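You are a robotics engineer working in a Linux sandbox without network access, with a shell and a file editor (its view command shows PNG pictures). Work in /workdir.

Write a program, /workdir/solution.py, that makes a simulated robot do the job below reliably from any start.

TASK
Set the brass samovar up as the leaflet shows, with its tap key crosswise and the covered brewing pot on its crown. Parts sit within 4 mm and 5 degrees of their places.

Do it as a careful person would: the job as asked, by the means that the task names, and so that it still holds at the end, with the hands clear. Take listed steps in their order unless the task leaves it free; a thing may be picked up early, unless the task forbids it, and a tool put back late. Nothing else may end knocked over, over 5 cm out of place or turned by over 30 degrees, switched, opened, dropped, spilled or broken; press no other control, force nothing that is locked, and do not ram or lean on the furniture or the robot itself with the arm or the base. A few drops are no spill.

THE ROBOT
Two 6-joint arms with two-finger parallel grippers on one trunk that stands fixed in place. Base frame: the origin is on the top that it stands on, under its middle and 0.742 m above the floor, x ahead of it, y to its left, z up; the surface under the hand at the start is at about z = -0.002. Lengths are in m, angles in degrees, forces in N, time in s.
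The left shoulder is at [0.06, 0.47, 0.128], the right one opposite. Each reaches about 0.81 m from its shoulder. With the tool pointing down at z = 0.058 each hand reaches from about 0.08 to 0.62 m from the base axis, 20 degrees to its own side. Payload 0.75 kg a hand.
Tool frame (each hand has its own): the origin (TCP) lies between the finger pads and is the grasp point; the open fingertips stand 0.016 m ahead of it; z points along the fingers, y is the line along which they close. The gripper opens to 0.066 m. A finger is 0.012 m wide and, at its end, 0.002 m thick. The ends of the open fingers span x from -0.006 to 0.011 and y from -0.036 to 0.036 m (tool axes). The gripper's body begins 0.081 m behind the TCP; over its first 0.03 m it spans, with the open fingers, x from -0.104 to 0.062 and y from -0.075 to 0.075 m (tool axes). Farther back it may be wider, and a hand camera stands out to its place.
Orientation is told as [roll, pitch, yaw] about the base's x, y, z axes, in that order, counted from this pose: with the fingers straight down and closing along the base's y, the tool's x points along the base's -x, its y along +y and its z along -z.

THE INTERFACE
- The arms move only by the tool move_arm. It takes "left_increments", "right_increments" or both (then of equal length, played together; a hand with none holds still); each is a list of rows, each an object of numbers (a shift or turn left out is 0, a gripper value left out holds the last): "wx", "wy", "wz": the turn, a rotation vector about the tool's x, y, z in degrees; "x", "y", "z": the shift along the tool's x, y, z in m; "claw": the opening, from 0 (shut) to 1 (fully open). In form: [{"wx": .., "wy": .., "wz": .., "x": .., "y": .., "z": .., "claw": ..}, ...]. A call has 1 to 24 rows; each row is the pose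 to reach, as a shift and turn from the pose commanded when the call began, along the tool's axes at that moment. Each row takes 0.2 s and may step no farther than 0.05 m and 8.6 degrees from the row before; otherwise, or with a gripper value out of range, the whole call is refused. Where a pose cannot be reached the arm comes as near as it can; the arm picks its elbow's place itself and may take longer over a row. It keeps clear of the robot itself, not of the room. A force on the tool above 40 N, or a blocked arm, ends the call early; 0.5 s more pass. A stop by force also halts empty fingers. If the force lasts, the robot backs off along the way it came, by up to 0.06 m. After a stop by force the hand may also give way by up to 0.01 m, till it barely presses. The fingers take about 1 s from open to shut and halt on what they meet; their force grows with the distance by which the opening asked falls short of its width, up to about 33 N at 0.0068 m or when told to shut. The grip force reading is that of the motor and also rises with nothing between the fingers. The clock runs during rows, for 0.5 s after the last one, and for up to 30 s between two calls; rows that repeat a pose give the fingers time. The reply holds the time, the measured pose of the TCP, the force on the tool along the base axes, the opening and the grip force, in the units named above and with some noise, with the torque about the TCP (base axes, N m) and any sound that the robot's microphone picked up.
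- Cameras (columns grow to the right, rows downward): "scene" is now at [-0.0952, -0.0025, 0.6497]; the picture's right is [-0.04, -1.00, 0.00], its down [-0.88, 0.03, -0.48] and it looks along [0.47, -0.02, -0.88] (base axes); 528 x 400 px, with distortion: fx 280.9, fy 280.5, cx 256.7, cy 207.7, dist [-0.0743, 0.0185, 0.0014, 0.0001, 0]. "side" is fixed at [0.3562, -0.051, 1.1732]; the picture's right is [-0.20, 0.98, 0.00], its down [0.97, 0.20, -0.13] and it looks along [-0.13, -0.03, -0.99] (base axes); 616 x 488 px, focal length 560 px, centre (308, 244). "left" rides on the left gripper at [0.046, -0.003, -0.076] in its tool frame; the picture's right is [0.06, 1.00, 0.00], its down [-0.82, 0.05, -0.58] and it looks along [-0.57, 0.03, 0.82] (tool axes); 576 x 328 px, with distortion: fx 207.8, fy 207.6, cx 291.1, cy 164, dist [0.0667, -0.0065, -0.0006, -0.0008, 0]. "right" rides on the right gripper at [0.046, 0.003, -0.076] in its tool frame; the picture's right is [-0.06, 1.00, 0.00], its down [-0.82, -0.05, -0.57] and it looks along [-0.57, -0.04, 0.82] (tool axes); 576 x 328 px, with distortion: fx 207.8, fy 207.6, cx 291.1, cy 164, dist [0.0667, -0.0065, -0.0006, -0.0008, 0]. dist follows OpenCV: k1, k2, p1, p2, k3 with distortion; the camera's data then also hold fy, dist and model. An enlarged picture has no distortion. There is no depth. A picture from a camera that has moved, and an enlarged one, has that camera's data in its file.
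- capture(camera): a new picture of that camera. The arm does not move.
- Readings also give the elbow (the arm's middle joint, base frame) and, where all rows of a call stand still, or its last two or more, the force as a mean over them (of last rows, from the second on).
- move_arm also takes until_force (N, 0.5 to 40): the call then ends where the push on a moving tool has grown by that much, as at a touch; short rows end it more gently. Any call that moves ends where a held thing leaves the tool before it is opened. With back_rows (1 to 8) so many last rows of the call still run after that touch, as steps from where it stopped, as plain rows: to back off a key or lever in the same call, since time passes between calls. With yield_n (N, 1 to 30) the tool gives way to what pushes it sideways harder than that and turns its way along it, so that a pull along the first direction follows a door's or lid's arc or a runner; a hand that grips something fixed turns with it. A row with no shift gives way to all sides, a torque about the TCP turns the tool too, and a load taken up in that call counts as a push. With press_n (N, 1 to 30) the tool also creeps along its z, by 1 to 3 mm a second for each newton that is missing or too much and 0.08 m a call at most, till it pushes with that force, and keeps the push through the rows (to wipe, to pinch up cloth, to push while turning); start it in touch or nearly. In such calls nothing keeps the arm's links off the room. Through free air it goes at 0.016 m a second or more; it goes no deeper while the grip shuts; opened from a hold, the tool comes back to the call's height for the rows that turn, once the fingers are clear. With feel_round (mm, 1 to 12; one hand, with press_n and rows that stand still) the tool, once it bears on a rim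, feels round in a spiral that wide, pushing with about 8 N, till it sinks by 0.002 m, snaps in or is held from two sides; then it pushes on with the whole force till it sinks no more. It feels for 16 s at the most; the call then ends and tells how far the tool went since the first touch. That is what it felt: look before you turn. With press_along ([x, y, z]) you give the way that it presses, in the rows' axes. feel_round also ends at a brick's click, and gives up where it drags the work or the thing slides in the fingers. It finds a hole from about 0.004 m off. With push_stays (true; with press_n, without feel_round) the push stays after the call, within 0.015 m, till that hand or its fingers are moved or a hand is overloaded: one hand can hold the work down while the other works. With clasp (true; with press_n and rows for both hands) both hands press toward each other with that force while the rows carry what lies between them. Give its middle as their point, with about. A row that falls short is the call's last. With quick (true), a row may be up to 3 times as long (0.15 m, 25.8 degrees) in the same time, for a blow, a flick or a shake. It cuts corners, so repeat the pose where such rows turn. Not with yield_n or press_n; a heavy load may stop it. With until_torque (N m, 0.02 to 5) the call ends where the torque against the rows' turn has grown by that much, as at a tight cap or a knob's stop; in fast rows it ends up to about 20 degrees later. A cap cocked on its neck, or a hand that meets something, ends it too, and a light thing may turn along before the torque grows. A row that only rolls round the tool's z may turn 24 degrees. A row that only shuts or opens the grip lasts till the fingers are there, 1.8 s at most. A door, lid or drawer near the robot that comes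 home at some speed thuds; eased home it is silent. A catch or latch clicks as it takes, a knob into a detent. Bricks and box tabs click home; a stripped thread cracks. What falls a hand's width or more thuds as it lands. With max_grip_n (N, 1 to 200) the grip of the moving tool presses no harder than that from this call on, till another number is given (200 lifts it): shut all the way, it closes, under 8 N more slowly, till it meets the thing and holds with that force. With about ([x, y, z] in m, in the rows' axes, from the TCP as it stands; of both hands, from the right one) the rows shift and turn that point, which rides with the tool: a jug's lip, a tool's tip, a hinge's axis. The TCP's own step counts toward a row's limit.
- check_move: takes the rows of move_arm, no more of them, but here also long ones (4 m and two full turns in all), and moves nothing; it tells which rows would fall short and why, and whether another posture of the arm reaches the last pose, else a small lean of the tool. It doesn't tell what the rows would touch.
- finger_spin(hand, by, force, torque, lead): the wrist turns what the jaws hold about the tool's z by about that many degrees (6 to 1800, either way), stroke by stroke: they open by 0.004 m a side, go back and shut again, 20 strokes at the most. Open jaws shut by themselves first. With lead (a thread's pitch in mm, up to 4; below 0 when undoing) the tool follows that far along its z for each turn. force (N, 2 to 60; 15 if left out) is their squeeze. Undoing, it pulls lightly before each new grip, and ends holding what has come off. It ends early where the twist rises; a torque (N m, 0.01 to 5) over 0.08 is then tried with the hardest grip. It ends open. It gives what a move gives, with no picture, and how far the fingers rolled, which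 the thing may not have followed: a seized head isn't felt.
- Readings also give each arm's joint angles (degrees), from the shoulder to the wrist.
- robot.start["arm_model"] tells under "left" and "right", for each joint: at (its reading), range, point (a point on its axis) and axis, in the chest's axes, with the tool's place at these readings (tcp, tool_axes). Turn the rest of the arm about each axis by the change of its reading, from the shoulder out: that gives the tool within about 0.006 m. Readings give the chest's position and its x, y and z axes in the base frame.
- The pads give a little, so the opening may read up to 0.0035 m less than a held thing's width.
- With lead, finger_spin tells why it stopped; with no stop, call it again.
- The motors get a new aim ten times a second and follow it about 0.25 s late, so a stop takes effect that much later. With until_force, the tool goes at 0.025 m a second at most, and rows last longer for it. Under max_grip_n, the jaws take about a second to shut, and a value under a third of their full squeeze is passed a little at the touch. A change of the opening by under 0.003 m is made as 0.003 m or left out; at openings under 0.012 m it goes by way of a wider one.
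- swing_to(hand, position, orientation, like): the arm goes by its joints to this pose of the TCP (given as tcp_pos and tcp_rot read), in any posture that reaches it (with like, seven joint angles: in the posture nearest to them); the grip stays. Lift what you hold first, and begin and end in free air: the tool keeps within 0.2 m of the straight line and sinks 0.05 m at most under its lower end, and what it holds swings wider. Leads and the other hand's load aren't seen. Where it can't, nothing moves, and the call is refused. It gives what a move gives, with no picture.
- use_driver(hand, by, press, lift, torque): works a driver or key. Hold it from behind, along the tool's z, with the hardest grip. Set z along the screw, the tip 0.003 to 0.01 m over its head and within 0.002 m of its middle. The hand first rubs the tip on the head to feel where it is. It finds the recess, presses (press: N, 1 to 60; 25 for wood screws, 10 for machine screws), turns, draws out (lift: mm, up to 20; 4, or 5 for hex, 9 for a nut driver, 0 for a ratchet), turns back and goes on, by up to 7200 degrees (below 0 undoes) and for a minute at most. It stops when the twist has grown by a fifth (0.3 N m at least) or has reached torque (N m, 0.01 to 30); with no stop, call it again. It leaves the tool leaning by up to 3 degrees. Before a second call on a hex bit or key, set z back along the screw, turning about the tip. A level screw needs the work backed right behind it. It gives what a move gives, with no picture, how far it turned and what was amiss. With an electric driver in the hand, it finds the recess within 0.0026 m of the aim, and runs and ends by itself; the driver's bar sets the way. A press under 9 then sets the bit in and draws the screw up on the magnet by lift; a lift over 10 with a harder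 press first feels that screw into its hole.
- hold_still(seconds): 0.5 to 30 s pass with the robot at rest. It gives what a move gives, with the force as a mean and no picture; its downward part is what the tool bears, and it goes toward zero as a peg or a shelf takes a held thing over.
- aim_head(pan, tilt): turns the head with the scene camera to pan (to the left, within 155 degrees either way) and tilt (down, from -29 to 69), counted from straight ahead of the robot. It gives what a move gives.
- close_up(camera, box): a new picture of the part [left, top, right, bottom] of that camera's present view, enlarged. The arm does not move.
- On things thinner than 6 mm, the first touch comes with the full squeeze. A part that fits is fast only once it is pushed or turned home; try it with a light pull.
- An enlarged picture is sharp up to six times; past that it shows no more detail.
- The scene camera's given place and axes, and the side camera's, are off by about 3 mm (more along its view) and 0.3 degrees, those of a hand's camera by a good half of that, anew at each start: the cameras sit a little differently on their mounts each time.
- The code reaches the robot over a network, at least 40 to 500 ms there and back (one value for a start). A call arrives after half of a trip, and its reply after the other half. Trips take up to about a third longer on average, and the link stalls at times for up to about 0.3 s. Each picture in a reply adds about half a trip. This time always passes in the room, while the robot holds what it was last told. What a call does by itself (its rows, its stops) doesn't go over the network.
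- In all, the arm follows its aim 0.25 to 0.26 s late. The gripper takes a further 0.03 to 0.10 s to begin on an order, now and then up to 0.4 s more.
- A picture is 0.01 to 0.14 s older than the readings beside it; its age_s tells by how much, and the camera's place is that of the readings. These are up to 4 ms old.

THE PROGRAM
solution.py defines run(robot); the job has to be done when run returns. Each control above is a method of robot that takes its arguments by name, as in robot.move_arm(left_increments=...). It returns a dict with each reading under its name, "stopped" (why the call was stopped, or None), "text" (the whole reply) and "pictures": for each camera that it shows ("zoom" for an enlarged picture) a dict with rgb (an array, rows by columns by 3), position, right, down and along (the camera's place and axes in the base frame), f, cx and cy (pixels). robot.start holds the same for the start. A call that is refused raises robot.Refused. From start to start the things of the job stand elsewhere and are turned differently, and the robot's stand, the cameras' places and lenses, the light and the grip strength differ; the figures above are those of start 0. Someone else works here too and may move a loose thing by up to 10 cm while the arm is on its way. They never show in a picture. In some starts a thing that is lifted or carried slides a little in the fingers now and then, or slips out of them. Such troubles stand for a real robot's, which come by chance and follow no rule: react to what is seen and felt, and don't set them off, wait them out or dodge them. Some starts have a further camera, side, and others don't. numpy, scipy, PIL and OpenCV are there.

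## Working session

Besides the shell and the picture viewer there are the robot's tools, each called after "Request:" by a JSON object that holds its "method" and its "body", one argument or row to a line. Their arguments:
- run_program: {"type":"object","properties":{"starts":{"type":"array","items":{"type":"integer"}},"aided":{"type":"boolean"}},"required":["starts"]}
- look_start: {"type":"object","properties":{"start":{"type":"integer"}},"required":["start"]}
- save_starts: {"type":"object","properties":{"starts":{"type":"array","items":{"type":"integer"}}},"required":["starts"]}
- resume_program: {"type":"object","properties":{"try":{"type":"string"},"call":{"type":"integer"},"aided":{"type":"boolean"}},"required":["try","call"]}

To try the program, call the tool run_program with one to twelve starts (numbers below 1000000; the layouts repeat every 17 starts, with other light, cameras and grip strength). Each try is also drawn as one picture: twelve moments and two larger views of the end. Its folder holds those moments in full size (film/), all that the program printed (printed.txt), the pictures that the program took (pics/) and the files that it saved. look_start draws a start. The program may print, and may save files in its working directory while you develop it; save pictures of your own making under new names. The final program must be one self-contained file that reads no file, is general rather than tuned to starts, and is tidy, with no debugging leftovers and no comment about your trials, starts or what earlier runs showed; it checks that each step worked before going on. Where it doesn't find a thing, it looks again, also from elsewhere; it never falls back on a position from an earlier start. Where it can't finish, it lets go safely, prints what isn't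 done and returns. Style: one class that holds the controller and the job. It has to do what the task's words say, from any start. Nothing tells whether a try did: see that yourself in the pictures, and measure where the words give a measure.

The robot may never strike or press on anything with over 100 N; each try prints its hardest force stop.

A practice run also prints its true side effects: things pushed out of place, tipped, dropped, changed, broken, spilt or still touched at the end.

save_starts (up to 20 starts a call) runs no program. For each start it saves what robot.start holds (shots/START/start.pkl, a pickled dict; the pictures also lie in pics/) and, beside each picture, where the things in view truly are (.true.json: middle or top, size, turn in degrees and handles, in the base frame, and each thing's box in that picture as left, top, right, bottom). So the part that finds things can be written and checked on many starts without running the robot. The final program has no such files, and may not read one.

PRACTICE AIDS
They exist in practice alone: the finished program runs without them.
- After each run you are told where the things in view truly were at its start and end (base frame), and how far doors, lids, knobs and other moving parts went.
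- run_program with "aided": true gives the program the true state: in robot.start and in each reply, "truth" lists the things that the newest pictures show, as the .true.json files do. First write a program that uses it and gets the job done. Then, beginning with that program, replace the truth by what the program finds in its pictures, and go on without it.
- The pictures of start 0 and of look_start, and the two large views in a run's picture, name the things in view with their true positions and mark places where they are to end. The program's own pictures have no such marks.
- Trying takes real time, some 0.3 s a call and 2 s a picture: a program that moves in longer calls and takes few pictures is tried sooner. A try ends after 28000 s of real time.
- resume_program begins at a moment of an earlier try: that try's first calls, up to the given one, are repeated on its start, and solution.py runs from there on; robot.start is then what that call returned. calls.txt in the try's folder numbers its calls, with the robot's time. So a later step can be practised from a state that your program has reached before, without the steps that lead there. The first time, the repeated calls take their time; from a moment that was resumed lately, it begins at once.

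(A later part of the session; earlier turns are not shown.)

```bash
cd /workdir && cat src/c_vision.py
```

```text
# ---------------------------------------------------------------- pictures

def lens(picture):
    """The camera that took the picture, as an ideal pinhole; T is its pose."""
    u, _, vt = np.linalg.svd(np.c_[picture["right"], picture["down"], picture["along"]])
    dist = picture.get("dist")
    return SimpleNamespace(
        T=pose(u @ vt, picture["position"]), f=np.array([picture["f"], picture.get("fy") or picture["f"]]),
        c=np.array([picture["cx"], picture["cy"]]) - 0.5, size=np.array(picture["rgb"].shape[1::-1]),
        dist=np.zeros(5) if dist is None else np.asarray(dist, float), screens=[], cast=0.0, mask=None)


def make_view(picture):
    view = lens(picture)
    K = np.array([[view.f[0], 0, view.c[0]], [0, view.f[1], view.c[1]], [0, 0, 1]])
    maps = cv2.initUndistortRectifyMap(K, view.dist, None, K, tuple(view.size), cv2.CV_32FC1)
    view.rgb = cv2.remap(np.ascontiguousarray(picture["rgb"]), *maps, cv2.INTER_CUBIC, borderMode=cv2.BORDER_REPLICATE)
    view.log, view.maps = np.log(cv2.GaussianBlur(view.rgb.astype(np.float32), (0, 0), 0.8) + 20), {}
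    return view


def project(view, points):
    p = carry(inverse(view.T), points)
    return p[..., :2] / np.maximum(p[..., 2:], 1e-4) * view.f + view.c


def inside(view, pixels, margin=2):
    return ((pixels >= margin) & (pixels <= view.size - 1 - margin)).all(-1)


def box_around(view, points):
    """The box of the camera's raw picture that holds the points, no smaller than it can enlarge sharply."""
    p = (project(view, points) - view.c) / view.f
    square = np.minimum((p * p).sum(1, keepdims=True), 2.5)
    pixels = np.clip(p * (1 + view.dist[0] * square + view.dist[1] * square ** 2) * view.f + view.c, 0, view.size)
    half = view.size * np.clip((np.ptp(pixels, axis=0) / view.size).max() * 1.1, 1 / 6, 1) / 2
    middle = np.clip((pixels.min(0) + pixels.max(0)) / 2, half, view.size - half)
    return [int(round(v)) for v in (*(middle - half), *(middle + half))]


def unscreened(view, points, screens):
    """The indices of the points that are in the view and behind none of the screens, each a (shape, pose, size)."""
    keep = np.flatnonzero(inside(view, project(view, points)))
    for form, T, size in screens:
        local = carry(inverse(T), np.vstack([points[keep], view.T[:3, 3]])) / (size * MM)
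        keep = keep[~hidden(form, local[:-1], local[-1])]
    return keep


def showing(view, form, T, size, probes, most):
    """The indices of those probes on the shape that can be seen, taken from no more than most of them."""
    some = np.unique(np.linspace(0, len(probes) - 1, min(most, len(probes))).astype(int))
    screens = [(form, T, size)] + [screen for screen in view.screens if screen[0] is not form]
    return some[unscreened(view, carry(T, probes[some] * size * MM), screens)]


def shown_lines(view, form, T, size, most=1200):
    """The shape's lines that show in the view: their points in space, pixels and unit normals in the picture."""
    points, tangents, probes = outline(form, carry(inverse(T), view.T[:3, 3]) / (size * MM))
    keep = showing(view, form, T, size, probes, most)
    world, tangents = carry(T, points[keep] * size * MM), tangents[keep] @ T[:3, :3].T
    keep = abs((tangents * unit(world - view.T[:3, 3])).sum(1)) < 0.94
    world, tangents = world[keep], tangents[keep]
    pixels = project(view, world)
    along = unit(project(view, world + 1e-4 * tangents) - pixels)
    return world, pixels, np.c_[-along[:, 1], along[:, 0]]


def shown_skin(view, form, T, size, most=300):
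    """The pixels of the shape's surface in the view, and the colour that each should have."""
    skin = form.skin[form.skin[:, 6] != OTHER]
    facing = unit(carry(inverse(T), view.T[:3, 3]) / (size * MM) - skin[:, :3])
    skin = skin[(facing * skin[:, 3:6]).sum(1) > 0.3]
    skin = skin[showing(view, form, T, size, skin[:, :3] + 0.3 * skin[:, 3:6], most)]
    return project(view, carry(T, skin[:, :3] * size * MM)), skin[:, 6].astype(int)


def find_edges(view, pixels, normals, reach):
    """For each line point, the signed distance to the likeliest edge of its direction, and that edge's clearness."""
    n = int(np.ceil(reach)) + 2
    steps = np.arange(-n, n + 1, dtype=np.float32)
    along = np.c_[normals[:, 1], -normals[:, 0]]
    strips = []
    for side in (-2, -1, 0, 1, 2):
        at = (pixels + side * along)[:, None] + steps[:, None] * normals[:, None]
        strips.append(cv2.remap(view.log, at.astype(np.float32), None, cv2.INTER_LINEAR, borderMode=cv2.BORDER_REPLICATE))
    strip = sum(strips) / 5
    across = np.linalg.norm(strip[:, 2:] - strip[:, :-2], axis=2) / 2
    lengthwise = np.linalg.norm(strips[4] + strips[3] - strips[1] - strips[0], axis=2)[:, 1:-1] / 6
    before, here, after = across[:, :-2], across[:, 1:-1], across[:, 2:]
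    peak = (here >= before) & (here > after) & (lengthwise[:, 1:-1] < 0.45 * here)
    offset = steps[2:-2] + 0.5 * (before - after) / np.minimum(before + after - 2 * here, -1e-9) * peak
    clear = peak * here ** 2 / (here ** 2 + 0.03 ** 2)
    best = (clear * np.exp(-2 * (offset / reach) ** 2)).argmax(1)
    rows = np.arange(len(pixels))
    return offset[rows, best], clear[rows, best]


def fit(view, form, T, size, covariance):
    """Fits the shape's lines to the view's edges; covariance is that of the shift, turn and size to begin with.

    The result holds the pose and size, what the picture alone tells of them (information, and its pull away
    from them), and match: the share of the lines that lie on an edge.
    """
    found = SimpleNamespace(T=T, size=size, match=0.0, lines=0)
    stiffness, step = np.linalg.inv(covariance), np.zeros(7)
    for r in (10, 8, 8, 6, 6, 4, 4, 3, 3, 2, 2, 2, 2):
        found.T, found.size = nudged(found.T, step), found.size + step[6]
        world, pixels, normals = shown_lines(view, form, found.T, found.size)
        if len(world) < 20:
            return SimpleNamespace(T=T, size=size, match=0.0, lines=0, information=np.zeros((7, 7)), pull=np.zeros(7))
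        offset, clear = find_edges(view, pixels, normals, r)
        p, lever = carry(inverse(view.T), world), world - found.T[:3, 3]
        n = normals * view.f / p[:, 2:]
        slope = np.c_[n, -(n * p[:, :2]).sum(1) / p[:, 2]] @ view.T[:3, :3].T
        J = np.c_[slope, np.cross(lever, slope), (slope * lever).sum(1) / found.size]
        variance = 0.5 ** 2 + (0.2 * MM * view.f[0] / p[:, 2]) ** 2
        weight = clear / (1 + (offset / (0.4 * r)) ** 2) ** 2 / variance * min(0.25, 40 / len(world))
        found.information, found.pull = J.T @ (J * weight[:, None]), J.T @ (offset * weight)
        step = np.linalg.solve(found.information + stiffness, found.pull + stiffness @ np.r_[gap(T, found.T), size - found.size])
    found.match, found.lines = float((np.minimum(2 * clear, 1) * np.exp(-(offset / 1.6) ** 4)).mean()), len(world)
    return found


def support(view, form, T, size):
    """By how many the shape's lines that lie on an edge outnumber those that do not."""
    _, pixels, normals = shown_lines(view, form, T, size, most=3000)
    if not len(pixels):
        return 0.0
    offset, clear = find_edges(view, pixels, normals, 4)
    return float((np.minimum(3 * clear, 1) * np.exp(-(offset / 3) ** 2) - 0.35).sum())


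def warmth(log):
    return log[..., 0] - log[..., 2]


def surface(view, pixels):
    """Whether the patch that those pixels span is free of edges, and whether it has the colour of wood."""
    patch = cv2.fillConvexPoly(np.zeros(view.log.shape[:2], np.uint8), cv2.convexHull(np.int32(pixels)), 1) > 0
    smooth = cv2.GaussianBlur(view.log, (0, 0), 1.2)
    steepness = np.sqrt(sum(np.square(slope).sum(2) for slope in np.gradient(smooth, axis=(0, 1))))
    return (steepness[patch] > 0.025).sum() < 20, np.median(warmth(smooth[patch])) - view.cast > 0.25


def likeness_maps(view, level):
    """How well each pixel of the view, halved level / 2 times, suits an edge in eight directions and four colours."""
    if level not in view.maps:
        rgb = cv2.resize(view.rgb, None, fx=2 ** (-level / 2), fy=2 ** (-level / 2), interpolation=cv2.INTER_AREA)
        log = np.log(cv2.GaussianBlur(rgb.astype(np.float32), (0, 0), 0.6) + 20)
        gx, gy = (cv2.Sobel(log, cv2.CV_32F, *order, scale=0.125) for order in ((1, 0), (0, 1)))
        xx, yy, xy = (gx * gx).sum(2), (gy * gy).sum(2), (gx * gy).sum(2)
        energy, twice = np.hypot(xx - yy, 2 * xy), np.arctan2(2 * xy, xx - yy)
        clear = energy / (energy + 0.03 ** 2 + 0.3 * cv2.dilate(energy, np.ones((3, 3))))
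        maps = []
        for k in range(8):
            fits = cv2.GaussianBlur(clear * np.exp(4 * (np.cos(twice - k * np.pi / 4) - 1)), (0, 0), 0.7)
            fits = (fits + cv2.dilate(fits, np.ones((3, 3)))) / 2
            maps.append(fits - 0.5 * cv2.blur(fits, (15, 15)))
        warm, light = warmth(log) - view.cast, log.mean(2) - np.percentile(log.mean(2), 60)
        colours = [(warm - 0.25) / 0.4, np.minimum((0.4 - abs(warm)) / 0.2, (light + 0.5) / 0.6),
                   (-0.05 - warm) / 0.3, np.minimum(-light / 0.6, (0.6 - warm) / 0.3)]
        view.maps[level] = np.float32(maps + [np.clip(colour, 0, 1) for colour in colours])
        if view.mask is not None:
            view.maps[level] *= cv2.resize(view.mask, warm.shape[::-1])
    return view.maps[level]


def slide(maps, layers, pixels, reach):
    """The mean of maps[layer] over the pixels, for each shift of all of them by up to reach."""
    total = np.zeros((2 * reach + 1, 2 * reach + 1), np.float32)
    for layer, (x, y) in zip(layers.tolist(), (np.round(pixels).astype(int) - reach).tolist()):
        x0, y0 = max(x, 0), max(y, 0)
        part = maps[layer, y0:max(y + 2 * reach + 1, 0), x0:max(x + 2 * reach + 1, 0)]
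        total[y0 - y:y0 - y + part.shape[0], x0 - x:x0 - x + part.shape[1]] += part
    return total / max(len(pixels), 1)


def best_shift(view, form, T, size, within, radius=50):
    """Slides the shape's lines and colours over the view, reduced till the shape's radius is that many pixels.

    Gives the best score and the pose that goes with that shift.
    """
    depth = carry(inverse(view.T) @ T, form.middle * size * MM)[2]
    _, pixels, normals = shown_lines(view, form, T, size, most=300)
    if depth < 0.03 or len(pixels) < 15:
        return 0.0, T
    level = int(np.clip(round(2 * np.log2(form.radius * size * MM * view.f[0] / depth / radius)), 0, 8))
    maps, k = likeness_maps(view, level), 2 ** (-level / 2)
    reach = int(np.clip(within * k * view.f[0] / depth, 2, 120))
    layers = np.round(np.arctan2(normals[:, 1], normals[:, 0]) * 8 / np.pi).astype(int) % 8
    scores = slide(maps, layers, (pixels + 0.5) * k - 0.5, reach).clip(0)
    pixels, colours = shown_skin(view, form, T, size, most=150)
    tints = [slide(maps, 8 + colours[colours == c], (pixels[colours == c] + 0.5) * k - 0.5, reach)
             for c in range(OTHER) if (colours == c).sum() >= 3]
    scores *= np.prod(0.1 + 0.9 * np.array(tints), axis=0) ** (1 / len(tints)) if tints else 0.1
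    row, column = np.unravel_index(scores.argmax(), scores.shape)
    shift = view.T[:3, :2] @ ((np.array([column, row]) - reach) / (k * view.f)) * depth
    return float(scores.max()), nudged(T, np.r_[shift, 0, 0, 0])


def widest(covariance):
    return np.sqrt(np.linalg.eigvalsh(covariance).max())


def fits(view, form, T, size, doubt):
    """Fits of the shape begun from T, and from the likeliest other poses that the doubt allows."""
    turning = widest(doubt[3:6, 3:6])
    within = 3 * widest(doubt[:3, :3]) + turning * form.radius * MM + 0.004
    ray = unit(T[:3, 3] - view.T[:3, 3])
    count = int(min(6 * turning / DEG + 500 * np.sqrt(doubt[6, 6]), 48))
    loosest = doubt[:, 3:6] @ np.linalg.eigh(doubt[3:6, 3:6])[1][:, -1] / turning
    steps = np.random.default_rng(0).multivariate_normal(np.zeros(7), doubt, count)
    steps[:, :3] = np.outer(steps[:, :3] @ ray, ray)
    starts = []
    for step in (np.zeros(7), *steps, *np.outer(np.linspace(-2.5, 2.5, count // 2), loosest)):
        start = nudged(T, step)
        starts.append((*best_shift(view, form, start, size + step[6], within), size + step[6]))
    starts = sorted(starts, key=lambda start: -start[0])[:1 + count // 12]
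    found = [fit(view, form, start, scale, 2 * doubt) for _, start, scale in [(0, T, size), *starts]]
    for option in found:
        option.match *= min(option.lines / (0.6 * max(other.lines + 1 for other in found)), 1)
    return found


def masked(view, screens, height):
    """The view, blank wherever the screens hide the level at that height."""
    pixels = np.stack(np.meshgrid(*[np.linspace(3, n - 4, n // 5) for n in view.size]), -1)
    rays = np.c_[((pixels - view.c) / view.f).reshape(-1, 2), np.ones(pixels[..., 0].size)] @ view.T[:3, :3].T
    points = view.T[:3, 3] + rays * (view.T[2, 3] - height) / np.maximum(-rays[:, 2:], 0.05)
    mask = np.isin(np.arange(len(points)), unscreened(view, points, screens)).reshape(pixels.shape[:2])
    return SimpleNamespace(**dict(vars(view), screens=[], maps={}, mask=np.float32(mask)))
```

```bash
cd /workdir && cat src/d_arm.py src/e_task.py
```

```text
# ---------------------------------------------------------------- arms

TOOL_DOWN = np.diag([-1.0, 1, -1])
FRICTION = np.array([0.29, 0.46, 0.48, 0.14, 0.11, 0.22]) * DEG
SOFTNESS = np.array([0, 1.35, 1.35, 7, 7, 0]) * DEG


def about(axis, angles):
    """Turns about the y (1) or z (2) axis for an array of angles."""
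    i, j = (2, 0) if axis == 1 else (0, 1)
    R = np.zeros(np.shape(angles) + (3, 3))
    R[..., axis, axis] = 1
    R[..., i, i] = R[..., j, j] = np.cos(angles)
    R[..., j, i] = np.sin(angles)
    R[..., i, j] = -np.sin(angles)
    return R


def make_arm(hand, start):
    """The arm's measures. Its six joint angles q are counted so that both arms follow the same formulas."""
    model, moving = start["arm_model"][hand], [0, 1, 3, 4, 5, 6]
    points = np.array(model["point"])
    sign = np.sign(model["axis"][0][2]) ** np.array([1, 0, 0, 1, 0, 1])
    limits = np.sort(np.array(model["range"])[moving] * sign[:, None], axis=1)
    upper = about(2, -model["at"][0] * sign[0] * DEG) @ (points[3] - points[1])
    return SimpleNamespace(
        low=np.maximum(limits[:, 0] + 8, [-150, -55, 28, -140, 14, -170]) * DEG,
        high=np.minimum(limits[:, 1] - 5, [150, 90, 150, 140, 130, 170]) * DEG, slack=np.zeros(6),
        shoulder=points[1] + np.round(start["chest position"], 3), upper=np.linalg.norm(upper),
        crook=np.arctan2(upper[0], upper[2]) - model["at"][1] * DEG, fore=np.linalg.norm(points[5] - points[3]),
        tool=np.linalg.norm(model["tcp"] - points[5]))


def links(arm, q):
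    """The poses of the upper arm, the forearm and the tool for joint angles q (one row or many)."""
    q = np.asarray(q, float)
    upper, fore, tool = np.tile(np.eye(4), (3,) + q.shape[:-1] + (1, 1))
    upper[..., :3, :3], upper[..., :3, 3] = about(2, q[..., 0]) @ about(1, q[..., 1]), arm.shoulder
    fore[..., :3, :3] = upper[..., :3, :3] @ about(1, q[..., 2])
    fore[..., :3, 3] = arm.shoulder + arm.upper * upper[..., :3, :3] @ about(1, arm.crook)[:, 2]
    tool[..., :3, :3] = fore[..., :3, :3] @ about(2, q[..., 3]) @ about(1, q[..., 4]) @ about(2, q[..., 5])
    tool[..., :3, 3] = fore[..., :3, 3] + arm.fore * fore[..., :3, 2] + arm.tool * tool[..., :3, 2]
    return upper, fore, tool


def tool_pose(arm, q):
    return links(arm, q)[2]


def joints_for(arm, T):
    """Joint angles for the tool poses T with the elbow up and the wrist bent down; NaN where out of reach."""
    v = T[..., :3, 3] - arm.tool * T[..., :3, 2] - arm.shoulder
    out, length = np.hypot(v[..., 0], v[..., 1]), np.linalg.norm(v, axis=-1)
    with np.errstate(invalid="ignore"):
        at_shoulder = np.arccos((arm.upper ** 2 + length ** 2 - arm.fore ** 2) / (2 * arm.upper * length))
        at_wrist = np.arccos((arm.fore ** 2 + length ** 2 - arm.upper ** 2) / (2 * arm.fore * length))
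    waist, lean = np.arctan2(v[..., 1], v[..., 0]), np.arctan2(out, v[..., 2])
    shoulder, fore = lean - at_shoulder - arm.crook, lean + at_wrist
    W = np.swapaxes(about(2, waist) @ about(1, fore), -1, -2) @ T[..., :3, :3]
    return np.stack([waist, shoulder, fore - shoulder, np.arctan2(W[..., 1, 2], W[..., 0, 2]),
                     np.arccos(np.clip(W[..., 2, 2], -1, 1)), np.arctan2(W[..., 2, 1], -W[..., 2, 0])], axis=-1)


def lag(arm, q, slack):
    """How far the command must lead the joints: they sag under the arm's weight and trail by their friction."""
    _, fore, tool = links(arm, q + 1e-3 * np.eye(7, 6))
    energy = 0.8 * fore[:, 2, 3] + 1.3 * tool[:, 2, 3] - 0.92 * arm.tool * tool[:, 2, 2]
    return SOFTNESS * (energy[:6] - energy[6]) / 1e-3 + FRICTION * slack


def strain(arm, q):
    """A cost that grows as the joints near their limits, and is infinite beyond them."""
    room = np.nan_to_num(np.minimum(q - arm.low, arm.high - q), nan=-1.0)
    cost = (np.maximum(1 - room / (np.array([20, 15, 20, 70, 20, 20]) * DEG), 0) ** 2).sum(-1)
    return np.where((room > 0).all(-1), 2 * cost, np.inf)


def between(arm, a, b, length, turn_by):
    """Joint angles from a on to b, in steps that move the tool by no more than that length and that turn."""
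    poses = tool_pose(arm, np.linspace(a, b, 9))
    steps = np.array([gap(A, B) for A, B in zip(poses[1:], poses)])
    count = 8 * max(np.linalg.norm(steps[:, :3], axis=1).max() / length, np.linalg.norm(steps[:, 3:], axis=1).max() / turn_by)
    return np.linspace(a, b, int(count) + 2)[1:]


def raised(T, height):
    return pose(None, height * Z) @ T


def backed(T, length):
    return T @ pose(None, -length * Z)


def tilted(facing, tilt):
    """The tool's turn with the fingers tilted from straight down towards that heading."""
    return about(2, facing) @ about(1, -np.asarray(tilt)) @ TOOL_DOWN


# ---------------------------------------------------------------- the parts

HANDS = ("left", "right")
HEADINGS, TILTS = np.arange(0, 360, 15) * DEG, np.arange(-170, 181, 10) * DEG
PAD = np.array([3.3, 0, 10]) * MM
OPEN = 66
STAND_OFF = 0.07
HOVER = 0.04
PRESS = 0.009

# In the leaflet's order, in mm at the nominal size. seat: the part's place in the samovar's frame. on: what guides
# it there. follows: by what share it goes with that guide's play. entry: how far above its seat the guide begins.
# slack: how far off its seat it is left. turns: in how many ways it fits. lies: its tilt when it has fallen over.
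# grips: the height at which it is held and its width there; the key has one for its plate's faces, one for its
# plate's edges and, from any other side, one for its stem.
PARTS = dict(
    key=SimpleNamespace(seat=(0, -108, 68), on="samovar", entry=22, slack=3, turns=2, lies=101,
                        grips=[(43, 5), (43, 30), (13, 11)]),
    lid=SimpleNamespace(seat=(0, 0, 173), on="samovar", entry=36, slack=3, turns=2, lies=0, grips=[(29, 53)]),
    crown=SimpleNamespace(seat=(0, 0, 208), on="samovar", entry=18, slack=3, turns=24, lies=84, grips=[(15, 52)]),
    pot=SimpleNamespace(seat=(0, 0, 243), on="crown", follows=0.4, entry=7, slack=1.8, turns=1, lies=0, grips=[(62.5, 49)]),
    cover=SimpleNamespace(seat=(0, 0, 302), on="pot", follows=0.9, entry=7, slack=3, turns=24, lies=135, grips=[(23, 15)]))
THINGS = ("samovar", "leaflet", "lid", "pot", "crown", "cover", "key", "peg")
BOARD = 0.009
PATCHES = np.array(list(product((0.1, 0.42), (0, 0.36, -0.36), [0])))


def crowding(clearance):
    return (0.006 / clearance) ** 2 + 0.01 / clearance if clearance > 0.0025 else np.inf


@lru_cache(None)
def grasps(name, size):
    """The part's grasps by heading and tilt: the tool's poses in its frame, the openings in mm, and costs."""
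    grips = np.array(PARTS[name].grips) * size
    heights, widths = grips[np.tile([0, 2, 2, 2, 2, 2, 1, 2, 2, 2, 2, 2], 2) % len(grips)].T
    poses = np.tile(np.eye(4), (len(HEADINGS), len(TILTS), 1, 1))
    poses[..., :3, :3] = tilted(HEADINGS[:, None], TILTS[None])
    poses[..., :3, 3] = heights[:, None, None] * MM * Z - poses[..., :3, :3] @ PAD
    openings, by_stem = np.minimum(widths + 17, OPEN).astype(int), heights < max(heights)
    costs, points = np.full(poses.shape[:2], np.inf), corners_of(SHAPES[name], np.eye(4), size)
    for i, j in np.ndindex(costs.shape):
        gaps = [distance(hand_shape(openings[i]), backed(poses[i, j], back), points, 0.02) for back in (0, 0.012, 0.025)]
        costs[i, j] = 0.4 * crowding(min(gaps)) + (widths[i] > min(widths)) + 2 * by_stem[i]
    return SimpleNamespace(poses=poses, openings=np.tile(openings[:, None], len(TILTS)), costs=costs, by_stem=by_stem)


def grasp_poses(name, T, size):
    """The tool's poses at the grasps of the part at T, raised where the fingertips would touch what it rests on."""
    options = grasps(name, round(size, 2))
    poses = T @ options.poses
    up = poses[..., 2, :3]
    tips = poses[..., 2, 3] + (up @ [3.3, 0, 15.5] - 4.7 * abs(up[..., 0]) - options.openings / 2 * abs(up[..., 1])) * MM
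    poses[..., 2, 3] += np.clip(corners_of(SHAPES[name], T, size)[:, 2].min() + 0.001 - tips, 0, 0.0035)
    return poses


@lru_cache(None)
def wrapping(name, size):
    """A full-size block around the part."""
    directions = unit([d for d in product((-1, 0, 1), repeat=3) if any(d)])
    hull = SHAPES[name].hull * size
    return SimpleNamespace(blocks=[np.c_[directions, -(hull @ directions.T).max(0)]], hull=hull[::10],
                           middle=SHAPES[name].middle * size, radius=SHAPES[name].radius * size)


def resting(name, R, spot, size):
    """The thing's pose when it is turned by R and has its middle above that spot of the table."""
    form = SHAPES[name]
    middle, lowest = R @ form.middle, (form.hull @ R[2]).min()
    if name == "samovar":
        lowest = 0
    return pose(R, spot - np.array([middle[0], middle[1], lowest]) * size * MM)


@lru_cache(None)
def attitudes(name):
    """The turns in which the thing may rest."""
    around = range(0, 360, 30)
    rests = dict(samovar={0: range(0, 360, 20)}, leaflet={0: range(-130, -49, 8)}, lid={0: range(0, 180, 20)},
                 key={0: range(0, 180, 20), 101: range(0, 360, 12)}, crown={0: [0], 84: around, 180: [0]},
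                 pot={0: range(0, 360, 20), 55: around, 90: around, 125: around, 180: [0]}, peg={0: [0]},
                 cover={0: [0], 25: range(0, 360, 45), 135: around})
    return [about(2, yaw * DEG) @ turn(X * tilt * DEG) for tilt, yaws in rests[name].items() for yaw in yaws]


def sightings(view, name, size, spots, within, radius):
    """Poses in which the view may show the thing resting near those spots, with their scores, the likeliest first."""
    form, eye, found = SHAPES[name], view.T[:3, 3], []
    for spot, R in product(spots, attitudes(name)):
        T = resting(name, R, spot, size)
        share = inside(view, project(view, corners_of(form, T, size)[::20])).mean()
        if share > 0.4:
            score, S = best_shift(view, form, T, size, within, radius)
            ray = carry(S, form.middle * size * MM) - eye
            found.append((score * share, nudged(S, np.r_[ray * (T[2, 3] - S[2, 3]) / min(ray[2], -1e-3), 0, 0, 0])))
    return sorted(found, key=lambda sighting: -sighting[0])


def square(middle, half, count=2):
    """A level grid of points that reaches so far from the middle."""
    return middle + np.array(list(product(np.linspace(-half, half, count), np.linspace(-half, half, count), [0])))
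```

```bash
cd /workdir && cat src/f_job.py
```

```text
# ---------------------------------------------------------------- the job

# The estimate holds six numbers for each of these: the error of a pose, or the offsets of an arm's joints.
CAMERAS = ("scene", "side", *HANDS)
SLOTS = {name: slice(6 * i, 6 * i + 6) for i, name in enumerate(
    [*THINGS, "fingers", *[camera + " camera" for camera in CAMERAS], *[hand + " arm" for hand in HANDS]])}
SIZE = 6 * len(SLOTS)
JOINT_ERRORS = np.array([0.8, 0.7, 0.7, 2.5, 2.5, 2.5]) * DEG


def spread(shift, turn_by, upright=False):
    """Expected errors of a pose in mm and degrees; an upright thing keeps its height and does not tilt."""
    return np.r_[[shift * MM] * 3, [turn_by * DEG] * 3] * ([1, 1, 0, 0, 0, 1] if upright else 1)


class SamovarJob:
    """Sets the samovar up. A step that goes wrong raises RuntimeError, and is begun anew from what is then seen."""

    def __init__(self, robot):
        self.robot, self.reading, self.q = robot, {}, {}
        self.arms = {hand: make_arm(hand, robot.start) for hand in HANDS}
        self.anchors, self.holders, self.ways_out = {}, {}, {}
        self.lenses, self.mounts, self.casts, self.kept_views = {}, {}, {}, {}
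        self.misgivings = {name: np.zeros((len(HANDS), len(HEADINGS), len(TILTS))) for name in PARTS}
        self.seatings = dict.fromkeys(PARTS, 0)
        self.missing = {name: [] for name in THINGS}
        errors = np.zeros(SIZE + 1)
        errors[SIZE], errors[SLOTS["samovar"]][2] = 0.05, 0.004
        for camera in CAMERAS:
            errors[SLOTS[camera + " camera"]] = spread(2, 0.2) if camera in HANDS else spread(4, 0.35)
        for hand in HANDS:
            errors[SLOTS[hand + " arm"]] = JOINT_ERRORS
        self.state, self.covariance = np.zeros(SIZE + 1), np.diag(errors ** 2)
        self.take_in(robot.start)

    # ------------------------------------------------------------ what is known

    def take_in(self, reply):
        self.reading.update(reply)
        for hand, arm in self.arms.items():
            R = Rotation.from_euler("xyz", self.reading[hand + "_tcp_rot"], degrees=True).as_matrix() @ TOOL_DOWN
            q = joints_for(arm, pose(R, self.reading[hand + "_tcp_pos"]))
            moved = abs(q - self.q.get(hand, q)).max()
            self.widen(hand + " arm", np.array([0.04, 0.05, 0.05, 0.15, 0.15, 0.15]) * DEG * np.sqrt(min(moved / 0.3, 1)))
            self.q[hand] = q
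        for camera, picture in (reply.get("pictures") or {}).items():
            if camera in CAMERAS:
                self.lenses[camera] = lens(picture)
                self.mounts[camera] = self.mounted(camera, self.lenses[camera].T)
        return reply

    def mounted(self, camera, T):
        return inverse(tool_pose(self.arms[camera], self.q[camera])) @ T if camera in HANDS else T

    def widen(self, slot, errors):
        self.covariance[SLOTS[slot], SLOTS[slot]] += np.diag(np.square(errors))

    def where(self, name, state=None):
        """The true pose of a hand's tool or of a thing, as far as it is known."""
        state = self.state if state is None else state
        if name in HANDS:
            return tool_pose(self.arms[name], self.q[name] + state[SLOTS[name + " arm"]])
        T = nudged(self.anchors[name], state[SLOTS[name]])
        return self.where(self.holders[name], state) @ T if self.holders[name] else T

    def eye(self, camera, state=None):
        state = self.state if state is None else state
        T = self.mounts[camera] @ nudged(np.eye(4), state[SLOTS[camera + " camera"]])
        return self.where(camera, state) @ T if camera in HANDS else T

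    def size(self, name="samovar"):
        return 1.0 if name in ("leaflet", "fingers") else 1 + self.state[SIZE]

    def corners(self, name):
        return corners_of(SHAPES[name], self.where(name), self.size(name))

    def middle(self, name):
        return carry(self.where(name), SHAPES[name].middle * self.size(name) * MM)

    def table(self):
        return self.where("samovar")[2, 3] if "samovar" in self.anchors else -0.003

    def suppose(self, name, T, errors, holder=None):
        """Takes the thing to be at T within those errors, and to move with its holder from now on."""
        if name != "samovar":
            self.covariance[SLOTS[name]] = self.covariance[:, SLOTS[name]] = 0
        self.anchors[name], self.holders[name] = inverse(self.where(holder)) @ T if holder else T, holder
        self.state[SLOTS[name]] = 0
        self.widen(name, errors)

    def held(self, hand):
        return next((name for name in PARTS if self.holders.get(name) == hand), None)

    def opening(self, hand):
        return round(self.reading[hand + "_grip_width"] / MM)

    def place(self, name):
        """The pose in which the part belongs on the samovar."""
        return self.where("samovar") @ pose(None, np.array(PARTS[name].seat) * self.size() * MM)

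    def seat(self, name):
        """The part's place, shifted some way towards the part that guides it, for that has play of its own."""
        part, T = PARTS[name], self.place(name)
        if part.on == "samovar":
            return T
        below = self.where(part.on) @ pose(None, (part.seat[2] - PARTS[part.on].seat[2]) * self.size() * MM * Z)
        return nudged(T, np.r_[below[:3, 3] - T[:3, 3], turn_of(swing(T[:3, 2], below[:3, 2]))] * part.follows)

    def misfit(self, name, goal):
        """How far the part is from that pose, as a length and an angle."""
        part, T = PARTS[name], inverse(goal) @ self.where(name)
        twist = wrap(heading(T[:3, 0]), 2 * np.pi / part.turns) if part.turns < 3 else 0
        return np.linalg.norm(T[:3, 3]), np.hypot(angle(T[:3, 2], Z), twist)

    def bodies(self, hand, q=None, opening=None):
        """The arm's shapes with their poses, at its present or at other true joint angles."""
        q = self.q[hand] + self.state[SLOTS[hand + " arm"]] if q is None else q
        forms = SHAPES["upper_arm"], SHAPES["forearm"], hand_shape(self.opening(hand) if opening is None else opening)
        return list(zip(forms, links(self.arms[hand], q)))

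    def screens(self, hands=HANDS, without=()):
        """All that is known to stand in the room, each as (shape, pose, size)."""
        return ([(SHAPES["stand"], np.eye(4), 1.0)] + [(*body, 1.0) for hand in hands for body in self.bodies(hand)]
                + [(SHAPES[name], self.where(name), self.size(name)) for name in self.anchors if name not in without])

    # ------------------------------------------------------------ seeing

    def posed(self, view, camera):
        view.camera, view.T, view.screens = camera, self.eye(camera), self.screens()
        view.cast = self.casts.get(camera, 0.0)
        return view

    def turn_head(self, point):
        """Turns the head to the point, if the scene camera rides on it and has the point near its picture's rim."""
        view = self.posed(self.lenses["scene"], "scene")
        if "head pan, tilt" in self.reading and not inside(view, project(view, point), margin=0.15 * view.size[1]):
            ray = point - view.T[:3, 3]
            tilt = np.arctan2(-ray[2], np.hypot(*ray[:2]))
            self.take_in(self.robot.aim_head(pan=heading(ray) / DEG, tilt=float(np.clip(tilt / DEG, 0, 68))))
            self.take_in(self.robot.capture(camera="scene"))
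            self.widen("scene camera", spread(0.3, 0.05))

    def picture(self, camera, points):
        """A new picture of the points, enlarged as far as they allow."""
        frame = box_around(self.posed(self.lenses[camera], camera), points)
        view = make_view(self.take_in(self.robot.close_up(camera=camera, box=frame))["pictures"]["zoom"])
        self.mounts[camera] = self.mounted(camera, view.T)
        return self.posed(view, camera)

    def doubt(self, camera, name):
        """How the thing's pose and size, as that camera sees them, go with the estimate, and their covariance."""
        eye, T, radius = self.eye(camera), self.where(name), SHAPES[name].radius
        slopes = np.zeros((7, SIZE + 1))
        slopes[6, SIZE] = name not in ("leaflet", "fingers")
        for i in np.flatnonzero(np.diag(self.covariance)[:SIZE]):
            state = self.state + 1e-4 * (np.arange(SIZE + 1) == i)
            slopes[:6, i] = gap(eye @ inverse(self.eye(camera, state)) @ self.where(name, state), T) / 1e-4
        flaw = 2 if name in ("leaflet", "peg") else 0.25
        flaws = np.r_[spread(flaw, flaw / radius / DEG), 0.8 * flaw / radius]
        return slopes, slopes @ self.covariance @ slopes.T + np.diag(flaws ** 2)

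    def best_fit(self, view, name):
        """The fit of the thing in the view that suits both the picture and the estimate best."""
        T, size = self.where(name), self.size(name)
        slopes, doubt = self.doubt(view.camera, name)
        options = fits(view, SHAPES[name], T, size, doubt)
        for found in options:
            noise = np.linalg.inv(found.information + np.diag(np.r_[spread(50, 60), 0.5] ** -2))
            found.surprise = np.r_[gap(found.T, T), found.size - size] + noise @ found.pull
            found.slopes, found.weights = slopes, np.linalg.inv(doubt + noise)
            found.odd = found.surprise @ found.weights @ found.surprise
            found.sound = found.odd < 30 and found.match > np.interp(widest(doubt[:3, :3]), (0.002, 0.006), (0.55, 0.65))
        return max(options, key=lambda found: found.match - 0.002 * min(found.odd, 50))

    def loosen(self, name, camera):
        """Allows for the thing having been knocked or having pivoted in the fingers, and for an arm having given way."""
        holder = self.holders[name]
        self.widen(name, spread(4, 5) if holder in HANDS else spread(8, 12, upright=name not in PARTS))
        if holder in HANDS:
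            pivot = np.r_[np.cross(Y, self.anchors[name][:3, 3] - PAD), Y] * 25 * DEG
            self.covariance[SLOTS[name], SLOTS[name]] += np.outer(pivot, pivot)
        for hand in set(HANDS) & ({camera} ^ {holder}):
            self.widen(hand + " arm", JOINT_ERRORS / 4)

    def observe(self, view, name, widely=False):
        """Fits the thing in the view where it is supposed to be, or else farther about, and takes that in.

        Gives how well it shows: above zero if it does, zero if that is unclear, and below zero if it is not there.
        """
        view = self.posed(view, view.camera)
        if name == "fingers":
            view.screens = []
        best = self.best_fit(view, name)
        if widely and not (best.sound and best.match > 0.78):
            covariance = self.covariance.copy()
            self.loosen(name, view.camera)
            moved = self.best_fit(view, name)
            if moved.sound and moved.match > max(0.68, best.match + 0.1 if best.odd < 30 else 0):
                self.note("MOVED", name, view.camera, best.match, moved.match, moved.surprise[:6] / spread(1, 1))
                best = moved
            else:
                self.covariance = covariance
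        self.note("fit", view, name, best)
        if not best.sound:
            return min(best.match - 0.4, 0.0)
        gain = self.covariance @ best.slopes.T @ best.weights
        self.state += gain @ best.surprise
        self.covariance -= gain @ best.slopes @ self.covariance
        self.covariance = (self.covariance + self.covariance.T) / 2
        self.note("fit", view, name, best, True)
        return best.match

    def check_turn(self, name, views):
        """Corrects a thing's turn by its tap, knobs, spout or handles, for its round lines fit at any turn."""
        if name not in ("samovar", "lid", "pot") or not views:
            return
        T, period = self.where(name), np.pi if name == "lid" else 2 * np.pi
        views, turns = [self.posed(view, view.camera) for view in views], wrap(np.arange(0, period, 3 * DEG), period)

        @lru_cache(None)
        def score(a):
            return sum(support(view, SHAPES[name], T @ pose(about(2, a)), self.size()) for view in views)

        if name in self.missing or score(0) < max(map(score, turns[5::11])) + 15:
            best = max(turns, key=score)
            self.note("     scanned", name, best / DEG, score(best) - score(0))
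            if score(best) > max(map(score, turns[[0, 1, -1]])) + (3 if name in self.missing else 15):
                self.note("TURNED", name, best / DEG, score(best) - score(0))
                self.suppose(name, T @ pose(about(2, best)), spread(2, 3, upright=name not in PARTS), self.holders[name])
                for view in views:
                    self.observe(view, name)

    def note(self, *arguments):
        pass

    def share_in_view(self, view, name):
        """The share of the thing's lines that show in the view."""
        thing = SHAPES[name], self.where(name), self.size(name)
        bare = SimpleNamespace(T=view.T, f=np.ones(2), c=np.full(2, 1e6), size=np.full(2, 2e6), screens=[])
        return len(shown_lines(view, *thing, most=300)[0]) / max(len(shown_lines(bare, *thing, most=300)[0]), 1)

    def viewers(self, name, first=None):
        """The cameras that have the thing in view, each with the share of it that shows, in the order of their use."""
        shares = {camera: self.share_in_view(self.posed(view, camera), name) for camera, view in self.lenses.items()}
        order = sorted(shares, key=lambda camera: 0.3 * (camera in HANDS) - shares[camera] - 2 * (camera == first))
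        return {camera: shares[camera] for camera in order if shares[camera] > 0.2}

    def close_up(self, camera, name, *neighbours):
        """A picture of the thing with room for its doubt, and with what is near it of its neighbours."""
        middle, points = self.middle(name), self.corners(name)[::7]
        for others in map(self.corners, neighbours):
            points = np.vstack([points, others[np.linalg.norm(others - middle, axis=1) < 0.2][::7]])
        margin = 0.012 + 2.5 * widest(self.doubt(camera, name)[1][:3, :3])
        return self.picture(camera, points + margin * unit(points - middle))

    def look(self, name, *neighbours, first=None, enough=1):
        """Looks at the thing and its neighbours with one camera after another, till enough have shown it.

        Gives the views that showed it, and those that should have done so but did not.
        """
        self.turn_head(self.middle(name))
        shown, missed = [], []
        for camera, share in self.viewers(name, first).items():
            if len(shown) < enough:
                view = self.close_up(camera, name, *neighbours)
                for other in reversed(neighbours):
                    if self.share_in_view(view, other) > (0.1 if other == "samovar" else 0.3):
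                        self.observe(view, other)
                verdict = self.observe(view, name, widely=share > 0.3)
                if verdict > 0:
                    shown.append(view)
                elif verdict < 0 and share > 0.4:
                    missed.append(view)
        self.check_turn(name, shown)
        return shown, missed

    def calibrate(self):
        """Finds each hand camera's place against its own fingers, and each camera's colour cast from the table."""
        spots = np.array(list(product(np.arange(0, 0.56, 0.03), np.arange(-0.45, 0.46, 0.03), [0])))
        for camera, picture in self.robot.start["pictures"].items():
            view = self.posed(make_view(picture), camera)
            columns, rows = project(view, spots[unscreened(view, spots, view.screens)]).astype(int).T
            colours = view.log[rows, columns] if len(rows) > 30 else view.log.reshape(-1, 3)
            self.casts[camera] = np.percentile(warmth(colours[colours.mean(1) >= np.percentile(colours.mean(1), 30)]), 30)
            if camera in HANDS and self.opening(camera) >= OPEN - 1:
                self.suppose("fingers", self.where(camera), spread(0.2, 0.1), holder=camera)
                self.observe(view, "fingers")
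                del self.anchors["fingers"]

    # ------------------------------------------------------------ moving

    def move(self, hand, rows, **options):
        self.kept_views.clear()
        reply = self.take_in(self.robot.move_arm(**{hand + "_increments": rows}, **options))
        if reply["stopped"]:
            raise RuntimeError(f"the {hand} arm was stopped ({reply['stopped']})")

    def grip(self, hand, opening):
        self.move(hand, [{"claw": opening / OPEN}])

    def command(self, hand, commands):
        """Shifts the arm's command as from the first of these joint angles through all the others."""
        origin, *poses = tool_pose(self.arms[hand], commands)
        steps = [gap(inverse(origin) @ T, np.eye(4)) / [1, 1, 1, DEG, DEG, DEG] for T in poses]
        self.move(hand, [dict(zip(("x", "y", "z", "wx", "wy", "wz"), step.tolist())) for step in steps])

    def follow(self, hand, path, past_friction=True):
        """Runs the arm through these true joint angles."""
        arm, path = self.arms[hand], [q - self.state[SLOTS[hand + " arm"]] for q in path]
        while path:
            mark = self.q[hand]
            commands = [mark + lag(arm, mark, arm.slack)]
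            while path and len(commands) < 20:
                q = path.pop(0)
                moving = (abs(q - mark) > 0.05 * DEG) & past_friction
                arm.slack, mark = np.where(moving, np.sign(q - mark), arm.slack), np.where(moving, q, mark)
                commands += list(between(arm, commands[-1], q + lag(arm, q, arm.slack), 0.047, 8 * DEG))
            self.command(hand, commands)

    def glide(self, hand, T, pace=0.012, past_friction=True):
        """Moves the tool to T along a straight line, by about pace in a row."""
        arm, start = self.arms[hand], self.where(hand)
        step = gap(T, start)
        count = int(np.linalg.norm(step * [1, 1, 1, 0.17, 0.17, 0.17]) / pace) + 1
        path = joints_for(arm, np.array([nudged(start, step * (i + 1) / count) for i in range(count)]))
        if not ((path > arm.low - 6 * DEG) & (path < arm.high + 6 * DEG)).all():
            raise RuntimeError(f"the {hand} arm cannot reach")
        self.follow(hand, path, past_friction)

    def trim(self, hand, T, within):
        """Corrects the tool's place with the three big joints till it is that near to T, or twice that in height.

        If the tool does not follow, it has met something, and the push is taken back.
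        """
        arm, lost = self.arms[hand], np.zeros(3)
        for _ in range(8):
            error, q = gap(T, self.where(hand))[:3], self.q[hand]
            if np.linalg.norm(error * [1, 1, 0.5]) < within:
                break
            places = tool_pose(arm, q + 1e-4 * np.eye(4, 6, -1))[:, :3, 3]
            step = np.r_[np.linalg.solve((places[1:] - places[0]).T / 1e-4, error), 0, 0, 0]
            before, arm.slack = arm.slack, np.where(abs(step) > 0.04 * DEG, np.sign(step), arm.slack)
            self.command(hand, np.linspace(q, q + step + 0.7 * FRICTION * (arm.slack - before), 6))
            left = gap(T, self.where(hand))[:3]
            lost = (lost + left) * (np.linalg.norm(left - error) < 0.3 * np.linalg.norm(error))
            self.note("     trim", error / MM, lost / MM, self.reading[hand + "_contact_force"])
            if np.linalg.norm(lost) > 0.007:
                self.note("BLOCKED")
                self.glide(hand, pose(None, -lost) @ self.where(hand), past_friction=False)
                break

    def room(self, hand, without=()):
        """What this hand must keep clear of: points, and the corners of the space over the table."""
        others = [other for other in HANDS if other != hand]
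        points = np.vstack([corners_of(*screen) for screen in self.screens(others, (self.held(hand), *without))])
        points = points[np.unique(np.round(points / 0.004), axis=0, return_index=True)[1]]
        floor = self.table() + 0.01 if "samovar" in self.anchors else 0.24
        return SimpleNamespace(points=points, low=np.array([-0.25, -0.7, floor]),
                               high=np.array([max(points[:, 0].max() + 0.02, 0.58), 0.7, 1.0]))

    def clearance(self, hand, q, opening, room, load=()):
        """How near the arm comes to anything at these true joint angles; load holds shapes in the tool's frame."""
        upper, fore, (form, tool) = self.bodies(hand, q, opening)
        carried = [(form, tool)] + [(shape, tool @ T) for shape, T in load]
        own = np.vstack([corners_of(*upper), corners_of(*fore)[fore[0].hull[:, 2] < 200]])
        corners = np.vstack([corners_of(*body) for body in carried])
        corners[:len(form.hull), 2] += 0.018 * (form.hull[:, 2] > -20)
        return min(*[distance(*body, room.points) for body in (upper, fore, *carried)], distance(form, tool, own),
                   (corners - room.low).min(), (room.high - corners).min())

    def stations(self, hand, q):
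        """Postures above this one, from which the arm may swing over to elsewhere."""
        arm, T = self.arms[hand], tool_pose(self.arms[hand], q)
        inward = -unit((T[:3, 3] - arm.shoulder) * [1, 1, 0])
        options = joints_for(arm, np.array([pose(None, up * Z + pull * inward) @ T for up, pull in
                                            product((0.06, 0.12, 0.19, 0.26, 0.33), (0, 0.07, 0.15))]))
        folded = np.array([[q[0] / DEG, -20, 85, 0, bend, 0] for bend in (60, 100)]) * DEG
        return [q, *options[np.isfinite(strain(arm, options))], *folded]

    def route(self, hand, T):
        """A free way to T in three legs: up, over and down. It passes above the samovar's height where it can."""
        arm, room, name, opening = self.arms[hand], self.room(hand), self.held(hand), self.opening(hand)
        start, goal = self.q[hand] + self.state[SLOTS[hand + " arm"]], joints_for(arm, T)
        if not np.isfinite(goal).all():
            raise RuntimeError(f"the {hand} arm cannot reach")
        load = [(wrapping(name, round(self.size(), 2)), inverse(self.where(hand)) @ self.where(name))] if name else []
        least = min(0.015, *[self.clearance(hand, q, opening, room, load) - 0.002 for q in (start, goal)])
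        centre = self.where("samovar")[:2, 3] if "samovar" in self.anchors else np.array([0.3, 0])
        near = np.linalg.norm(room.points[:, :2] - centre, axis=1) < 0.03
        height = max(0.24, room.points[near, 2].max(initial=0)) + 0.04 + (PARTS[name].grips[0][0] * MM if name else 0)
        ups, downs = self.stations(hand, start), self.stations(hand, goal)
        nodes = ups + downs

        @lru_cache(None)
        def length(a, b):
            p = tool_pose(arm, np.linspace(nodes[a], nodes[b], 12))[:, :3, 3]
            low = np.clip((height - p[1:, 2]) / 0.05, 0, 1) * (np.linalg.norm(p[1:, :2] - centre, axis=1) < 0.33)
            steps = np.diff(p, axis=0)
            return (np.linalg.norm(steps, axis=1) + 4 * low * np.hypot(*steps.T[:2])).sum() + 0.05 * abs(nodes[a] - nodes[b]).max()

        @lru_cache(None)
        def risk(a, b):
            total = 0.0
            for q in between(arm, nodes[a], nodes[b], 0.025, 8 * DEG) if a != b else ():
                free = self.clearance(hand, q, opening, room, load)
                if free < least:
                    return np.inf
                total += 0.08 * max(1 - free / 0.05, 0) ** 2
            return total

        ways = [[(0, a), (a, b), (b, len(ups))] for a in range(len(ups)) for b in range(len(ups), len(nodes))]
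        best, lowest = None, np.inf
        for cost, way in sorted((sum(length(*leg) for leg in way), way) for way in ways):
            for leg in way[::2] + way[1:2]:
                cost += risk(*leg) if cost < lowest else 0
            if cost < lowest:
                best, lowest = way, cost
        if best is None:
            raise RuntimeError(f"the {hand} arm finds no free way")
        return [list(between(arm, nodes[a], nodes[b], 0.028, 6 * DEG)) if a != b else [] for a, b in best]

    def travel(self, hand, T, watched=()):
        """Takes the hand through free air to T. Before it goes down, it sees that the watched things have stayed."""
        up, over, down = self.route(hand, T)
        self.follow(hand, up + over)
        for name in watched if down else ():
            self.check(name)
        self.follow(hand, down)

    def park(self, *hands):
        """Puts the hands beside the work, with their cameras facing the middle of the table."""
        for hand in hands:
            side = np.sign(self.arms[hand].shoulder[1])
            T = pose(tilted(-side * 75 * DEG, 25 * DEG), (0.24, side * 0.43, 0.35))
            if np.linalg.norm(gap(T, self.where(hand)) * [1, 1, 1, 0.2, 0.2, 0.2]) > 0.04:
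                self.travel(hand, T)
            if not self.held(hand) and self.opening(hand) < OPEN - 1:
                self.grip(hand, OPEN)

    def hover(self, hand, point):
        """Holds the hand's camera high over the point. Gives whether it can."""
        arm, room = self.arms[hand], self.room(hand)
        poses = np.array([pose(tilted(facing, tilt * DEG), point * [1, 1, 0]) @ pose(None, (0.05, 0, -0.37))
                          for facing, tilt in product(HEADINGS, range(0, 41, 10))])
        costs = [strain(arm, q) + crowding(self.clearance(hand, q, OPEN, room) - 0.03) if strain(arm, q) < np.inf else np.inf
                 for q in joints_for(arm, poses)]
        if min(costs) < np.inf:
            self.travel(hand, poses[np.argmin(costs)])
        return min(costs) < np.inf
```

```bash
cd /workdir && cat src/g_find.py src/z_run.py
```

```text
    # ------------------------------------------------------------ finding

    def confirm(self, name, enough=1):
        """Looks for the thing about its supposed pose. If it is gone, it counts as missing."""
        shown, missed = self.look(name, enough=enough)
        if len(missed) > len(shown):
            self.lose(name)

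    def lose(self, name):
        self.missing[name] = [self.middle(name)]
        if name != "samovar":
            del self.anchors[name], self.holders[name]

    def check(self, name):
        """Gives up the step under way if the thing is no longer where it was."""
        before = self.corners(name)
        self.confirm(name)
        if name in self.missing or np.linalg.norm(self.corners(name) - before, axis=1).max() > 0.015:
            raise RuntimeError(f"the {name} is no longer where it was")

    def others(self, name):
        """The screens but for the thing and what sits on it."""
        return self.screens(without=[name, *[part for part in PARTS if self.holders.get(part) == name]])

    def examine(self, camera, name, T, spot):
        """Takes a close look at a sighting and keeps the attitude that suits all cameras best, if it is the thing."""
        points = corners_of(SHAPES[name], T, self.size(name))
        within = 0.015 + 0.15 * SHAPES[name].radius * MM
        views, poses = [self.picture(camera, points + within * unit(points - points.mean(0)))], []
        views[0].screens = self.others(name)
        for _, S in sightings(views[0], name, self.size(name), [spot], within, 50):
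            if len(poses) < 4 and all(np.linalg.norm(gap(S, other)[3:]) > 35 * DEG for other in poses):
                poses.append(S)
        known = deepcopy((self.state, self.covariance, self.anchors, self.holders))

        def trial(S):
            self.state, self.covariance, self.anchors, self.holders = deepcopy(known)
            errors = spread(10, 10, upright=name not in PARTS)
            errors[2] = 0.006 * (name != "samovar")
            self.suppose(name, S, errors)
            matches = [max(self.observe(view, name), 0) for view in views]
            shares = [self.share_in_view(view, name) for view in views]
            return np.dot(matches, shares) / max(sum(shares), 0.45)

        matches = [trial(S) for S in poses]
        self.note("examined", name, camera, spot, matches)
        if max(matches, default=0) > 0.7:
            trial(poses[np.argmax(matches)])
            views += [self.close_up(other, name) for other in self.viewers(name) if other != camera]
            if trial(max((S for S, match in zip(poses, matches) if match > max(matches) - 0.12), key=trial)) > 0.38:
                self.check_turn(name, views)
                return True
        self.state, self.covariance, self.anchors, self.holders = known
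        return False

    def scan(self, camera, name, patches):
        """Seeks the thing on the patches of the table that lie about those points. Gives whether it is there."""
        form, found = SHAPES[name], []
        level, margin = self.table() + BOARD / 2 * (name != "samovar"), 0.05 if form.radius < 100 else 0.2
        for x, y, _ in patches:
            middle, label = np.array([x, y, level]), (camera, x, y, margin)
            spots = square(middle, 0.135, 4)
            if label not in self.kept_views:
                if camera == "scene":
                    self.turn_head(middle)
                view = self.posed(self.lenses[camera], camera)
                if len(unscreened(view, spots + margin * Z, self.others(name))) < 2:
                    continue
                frame = np.vstack([square(middle, 0.18 + margin), square(middle + margin * Z, 0.18)])
                self.kept_views[label] = self.picture(camera, frame)
            view = masked(self.kept_views[label], self.others(name), level + 0.3 * margin)
            found += sightings(view, name, self.size(name), spots, 0.06, 30)
        tried = []
        for score, T in sorted(found, key=lambda sighting: -sighting[0]):
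            spot = np.r_[carry(T, form.middle * self.size(name) * MM)[:2], level]
            if score > 0.06 and len(tried) < 3 and all(np.linalg.norm(spot - other) > 0.04 for other in tried):
                tried.append(spot)
                self.turn_head(carry(T, form.middle * MM))
                if self.examine(camera, name, T, spot):
                    return True
        return False

    def outlooks(self, near, thorough):
        """Yields cameras and the patches to seek on: with the arms as they stand, parked, and at last over the table."""
        cameras = sorted(self.lenses, key=CAMERAS.index)
        yield from product(cameras, [near])
        self.park(*HANDS)
        yield from product(cameras, [PATCHES])
        for patch, hand in product([*near, *PATCHES], HANDS) if thorough else ():
            if self.hover(hand, patch):
                yield hand, [patch]
                yield "scene", near or [self.arms[hand].shoulder + 0.25 * X]
                self.park(hand)

    def locate(self, name, needed=True):
        """Sees the thing where it was, or else finds it anew."""
        if name in self.anchors and name not in self.missing:
            self.confirm(name, enough=1 + needed)
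        if name in self.missing:
            if any(self.scan(camera, name, patches) for camera, patches in self.outlooks(self.missing[name], needed)):
                self.note("found", name)
                del self.missing[name]
            elif needed:
                raise RuntimeError(f"the {name} is nowhere to be seen")
            elif name not in PARTS:
                del self.missing[name]


def run(robot):
    SamovarJob(robot).run()
```

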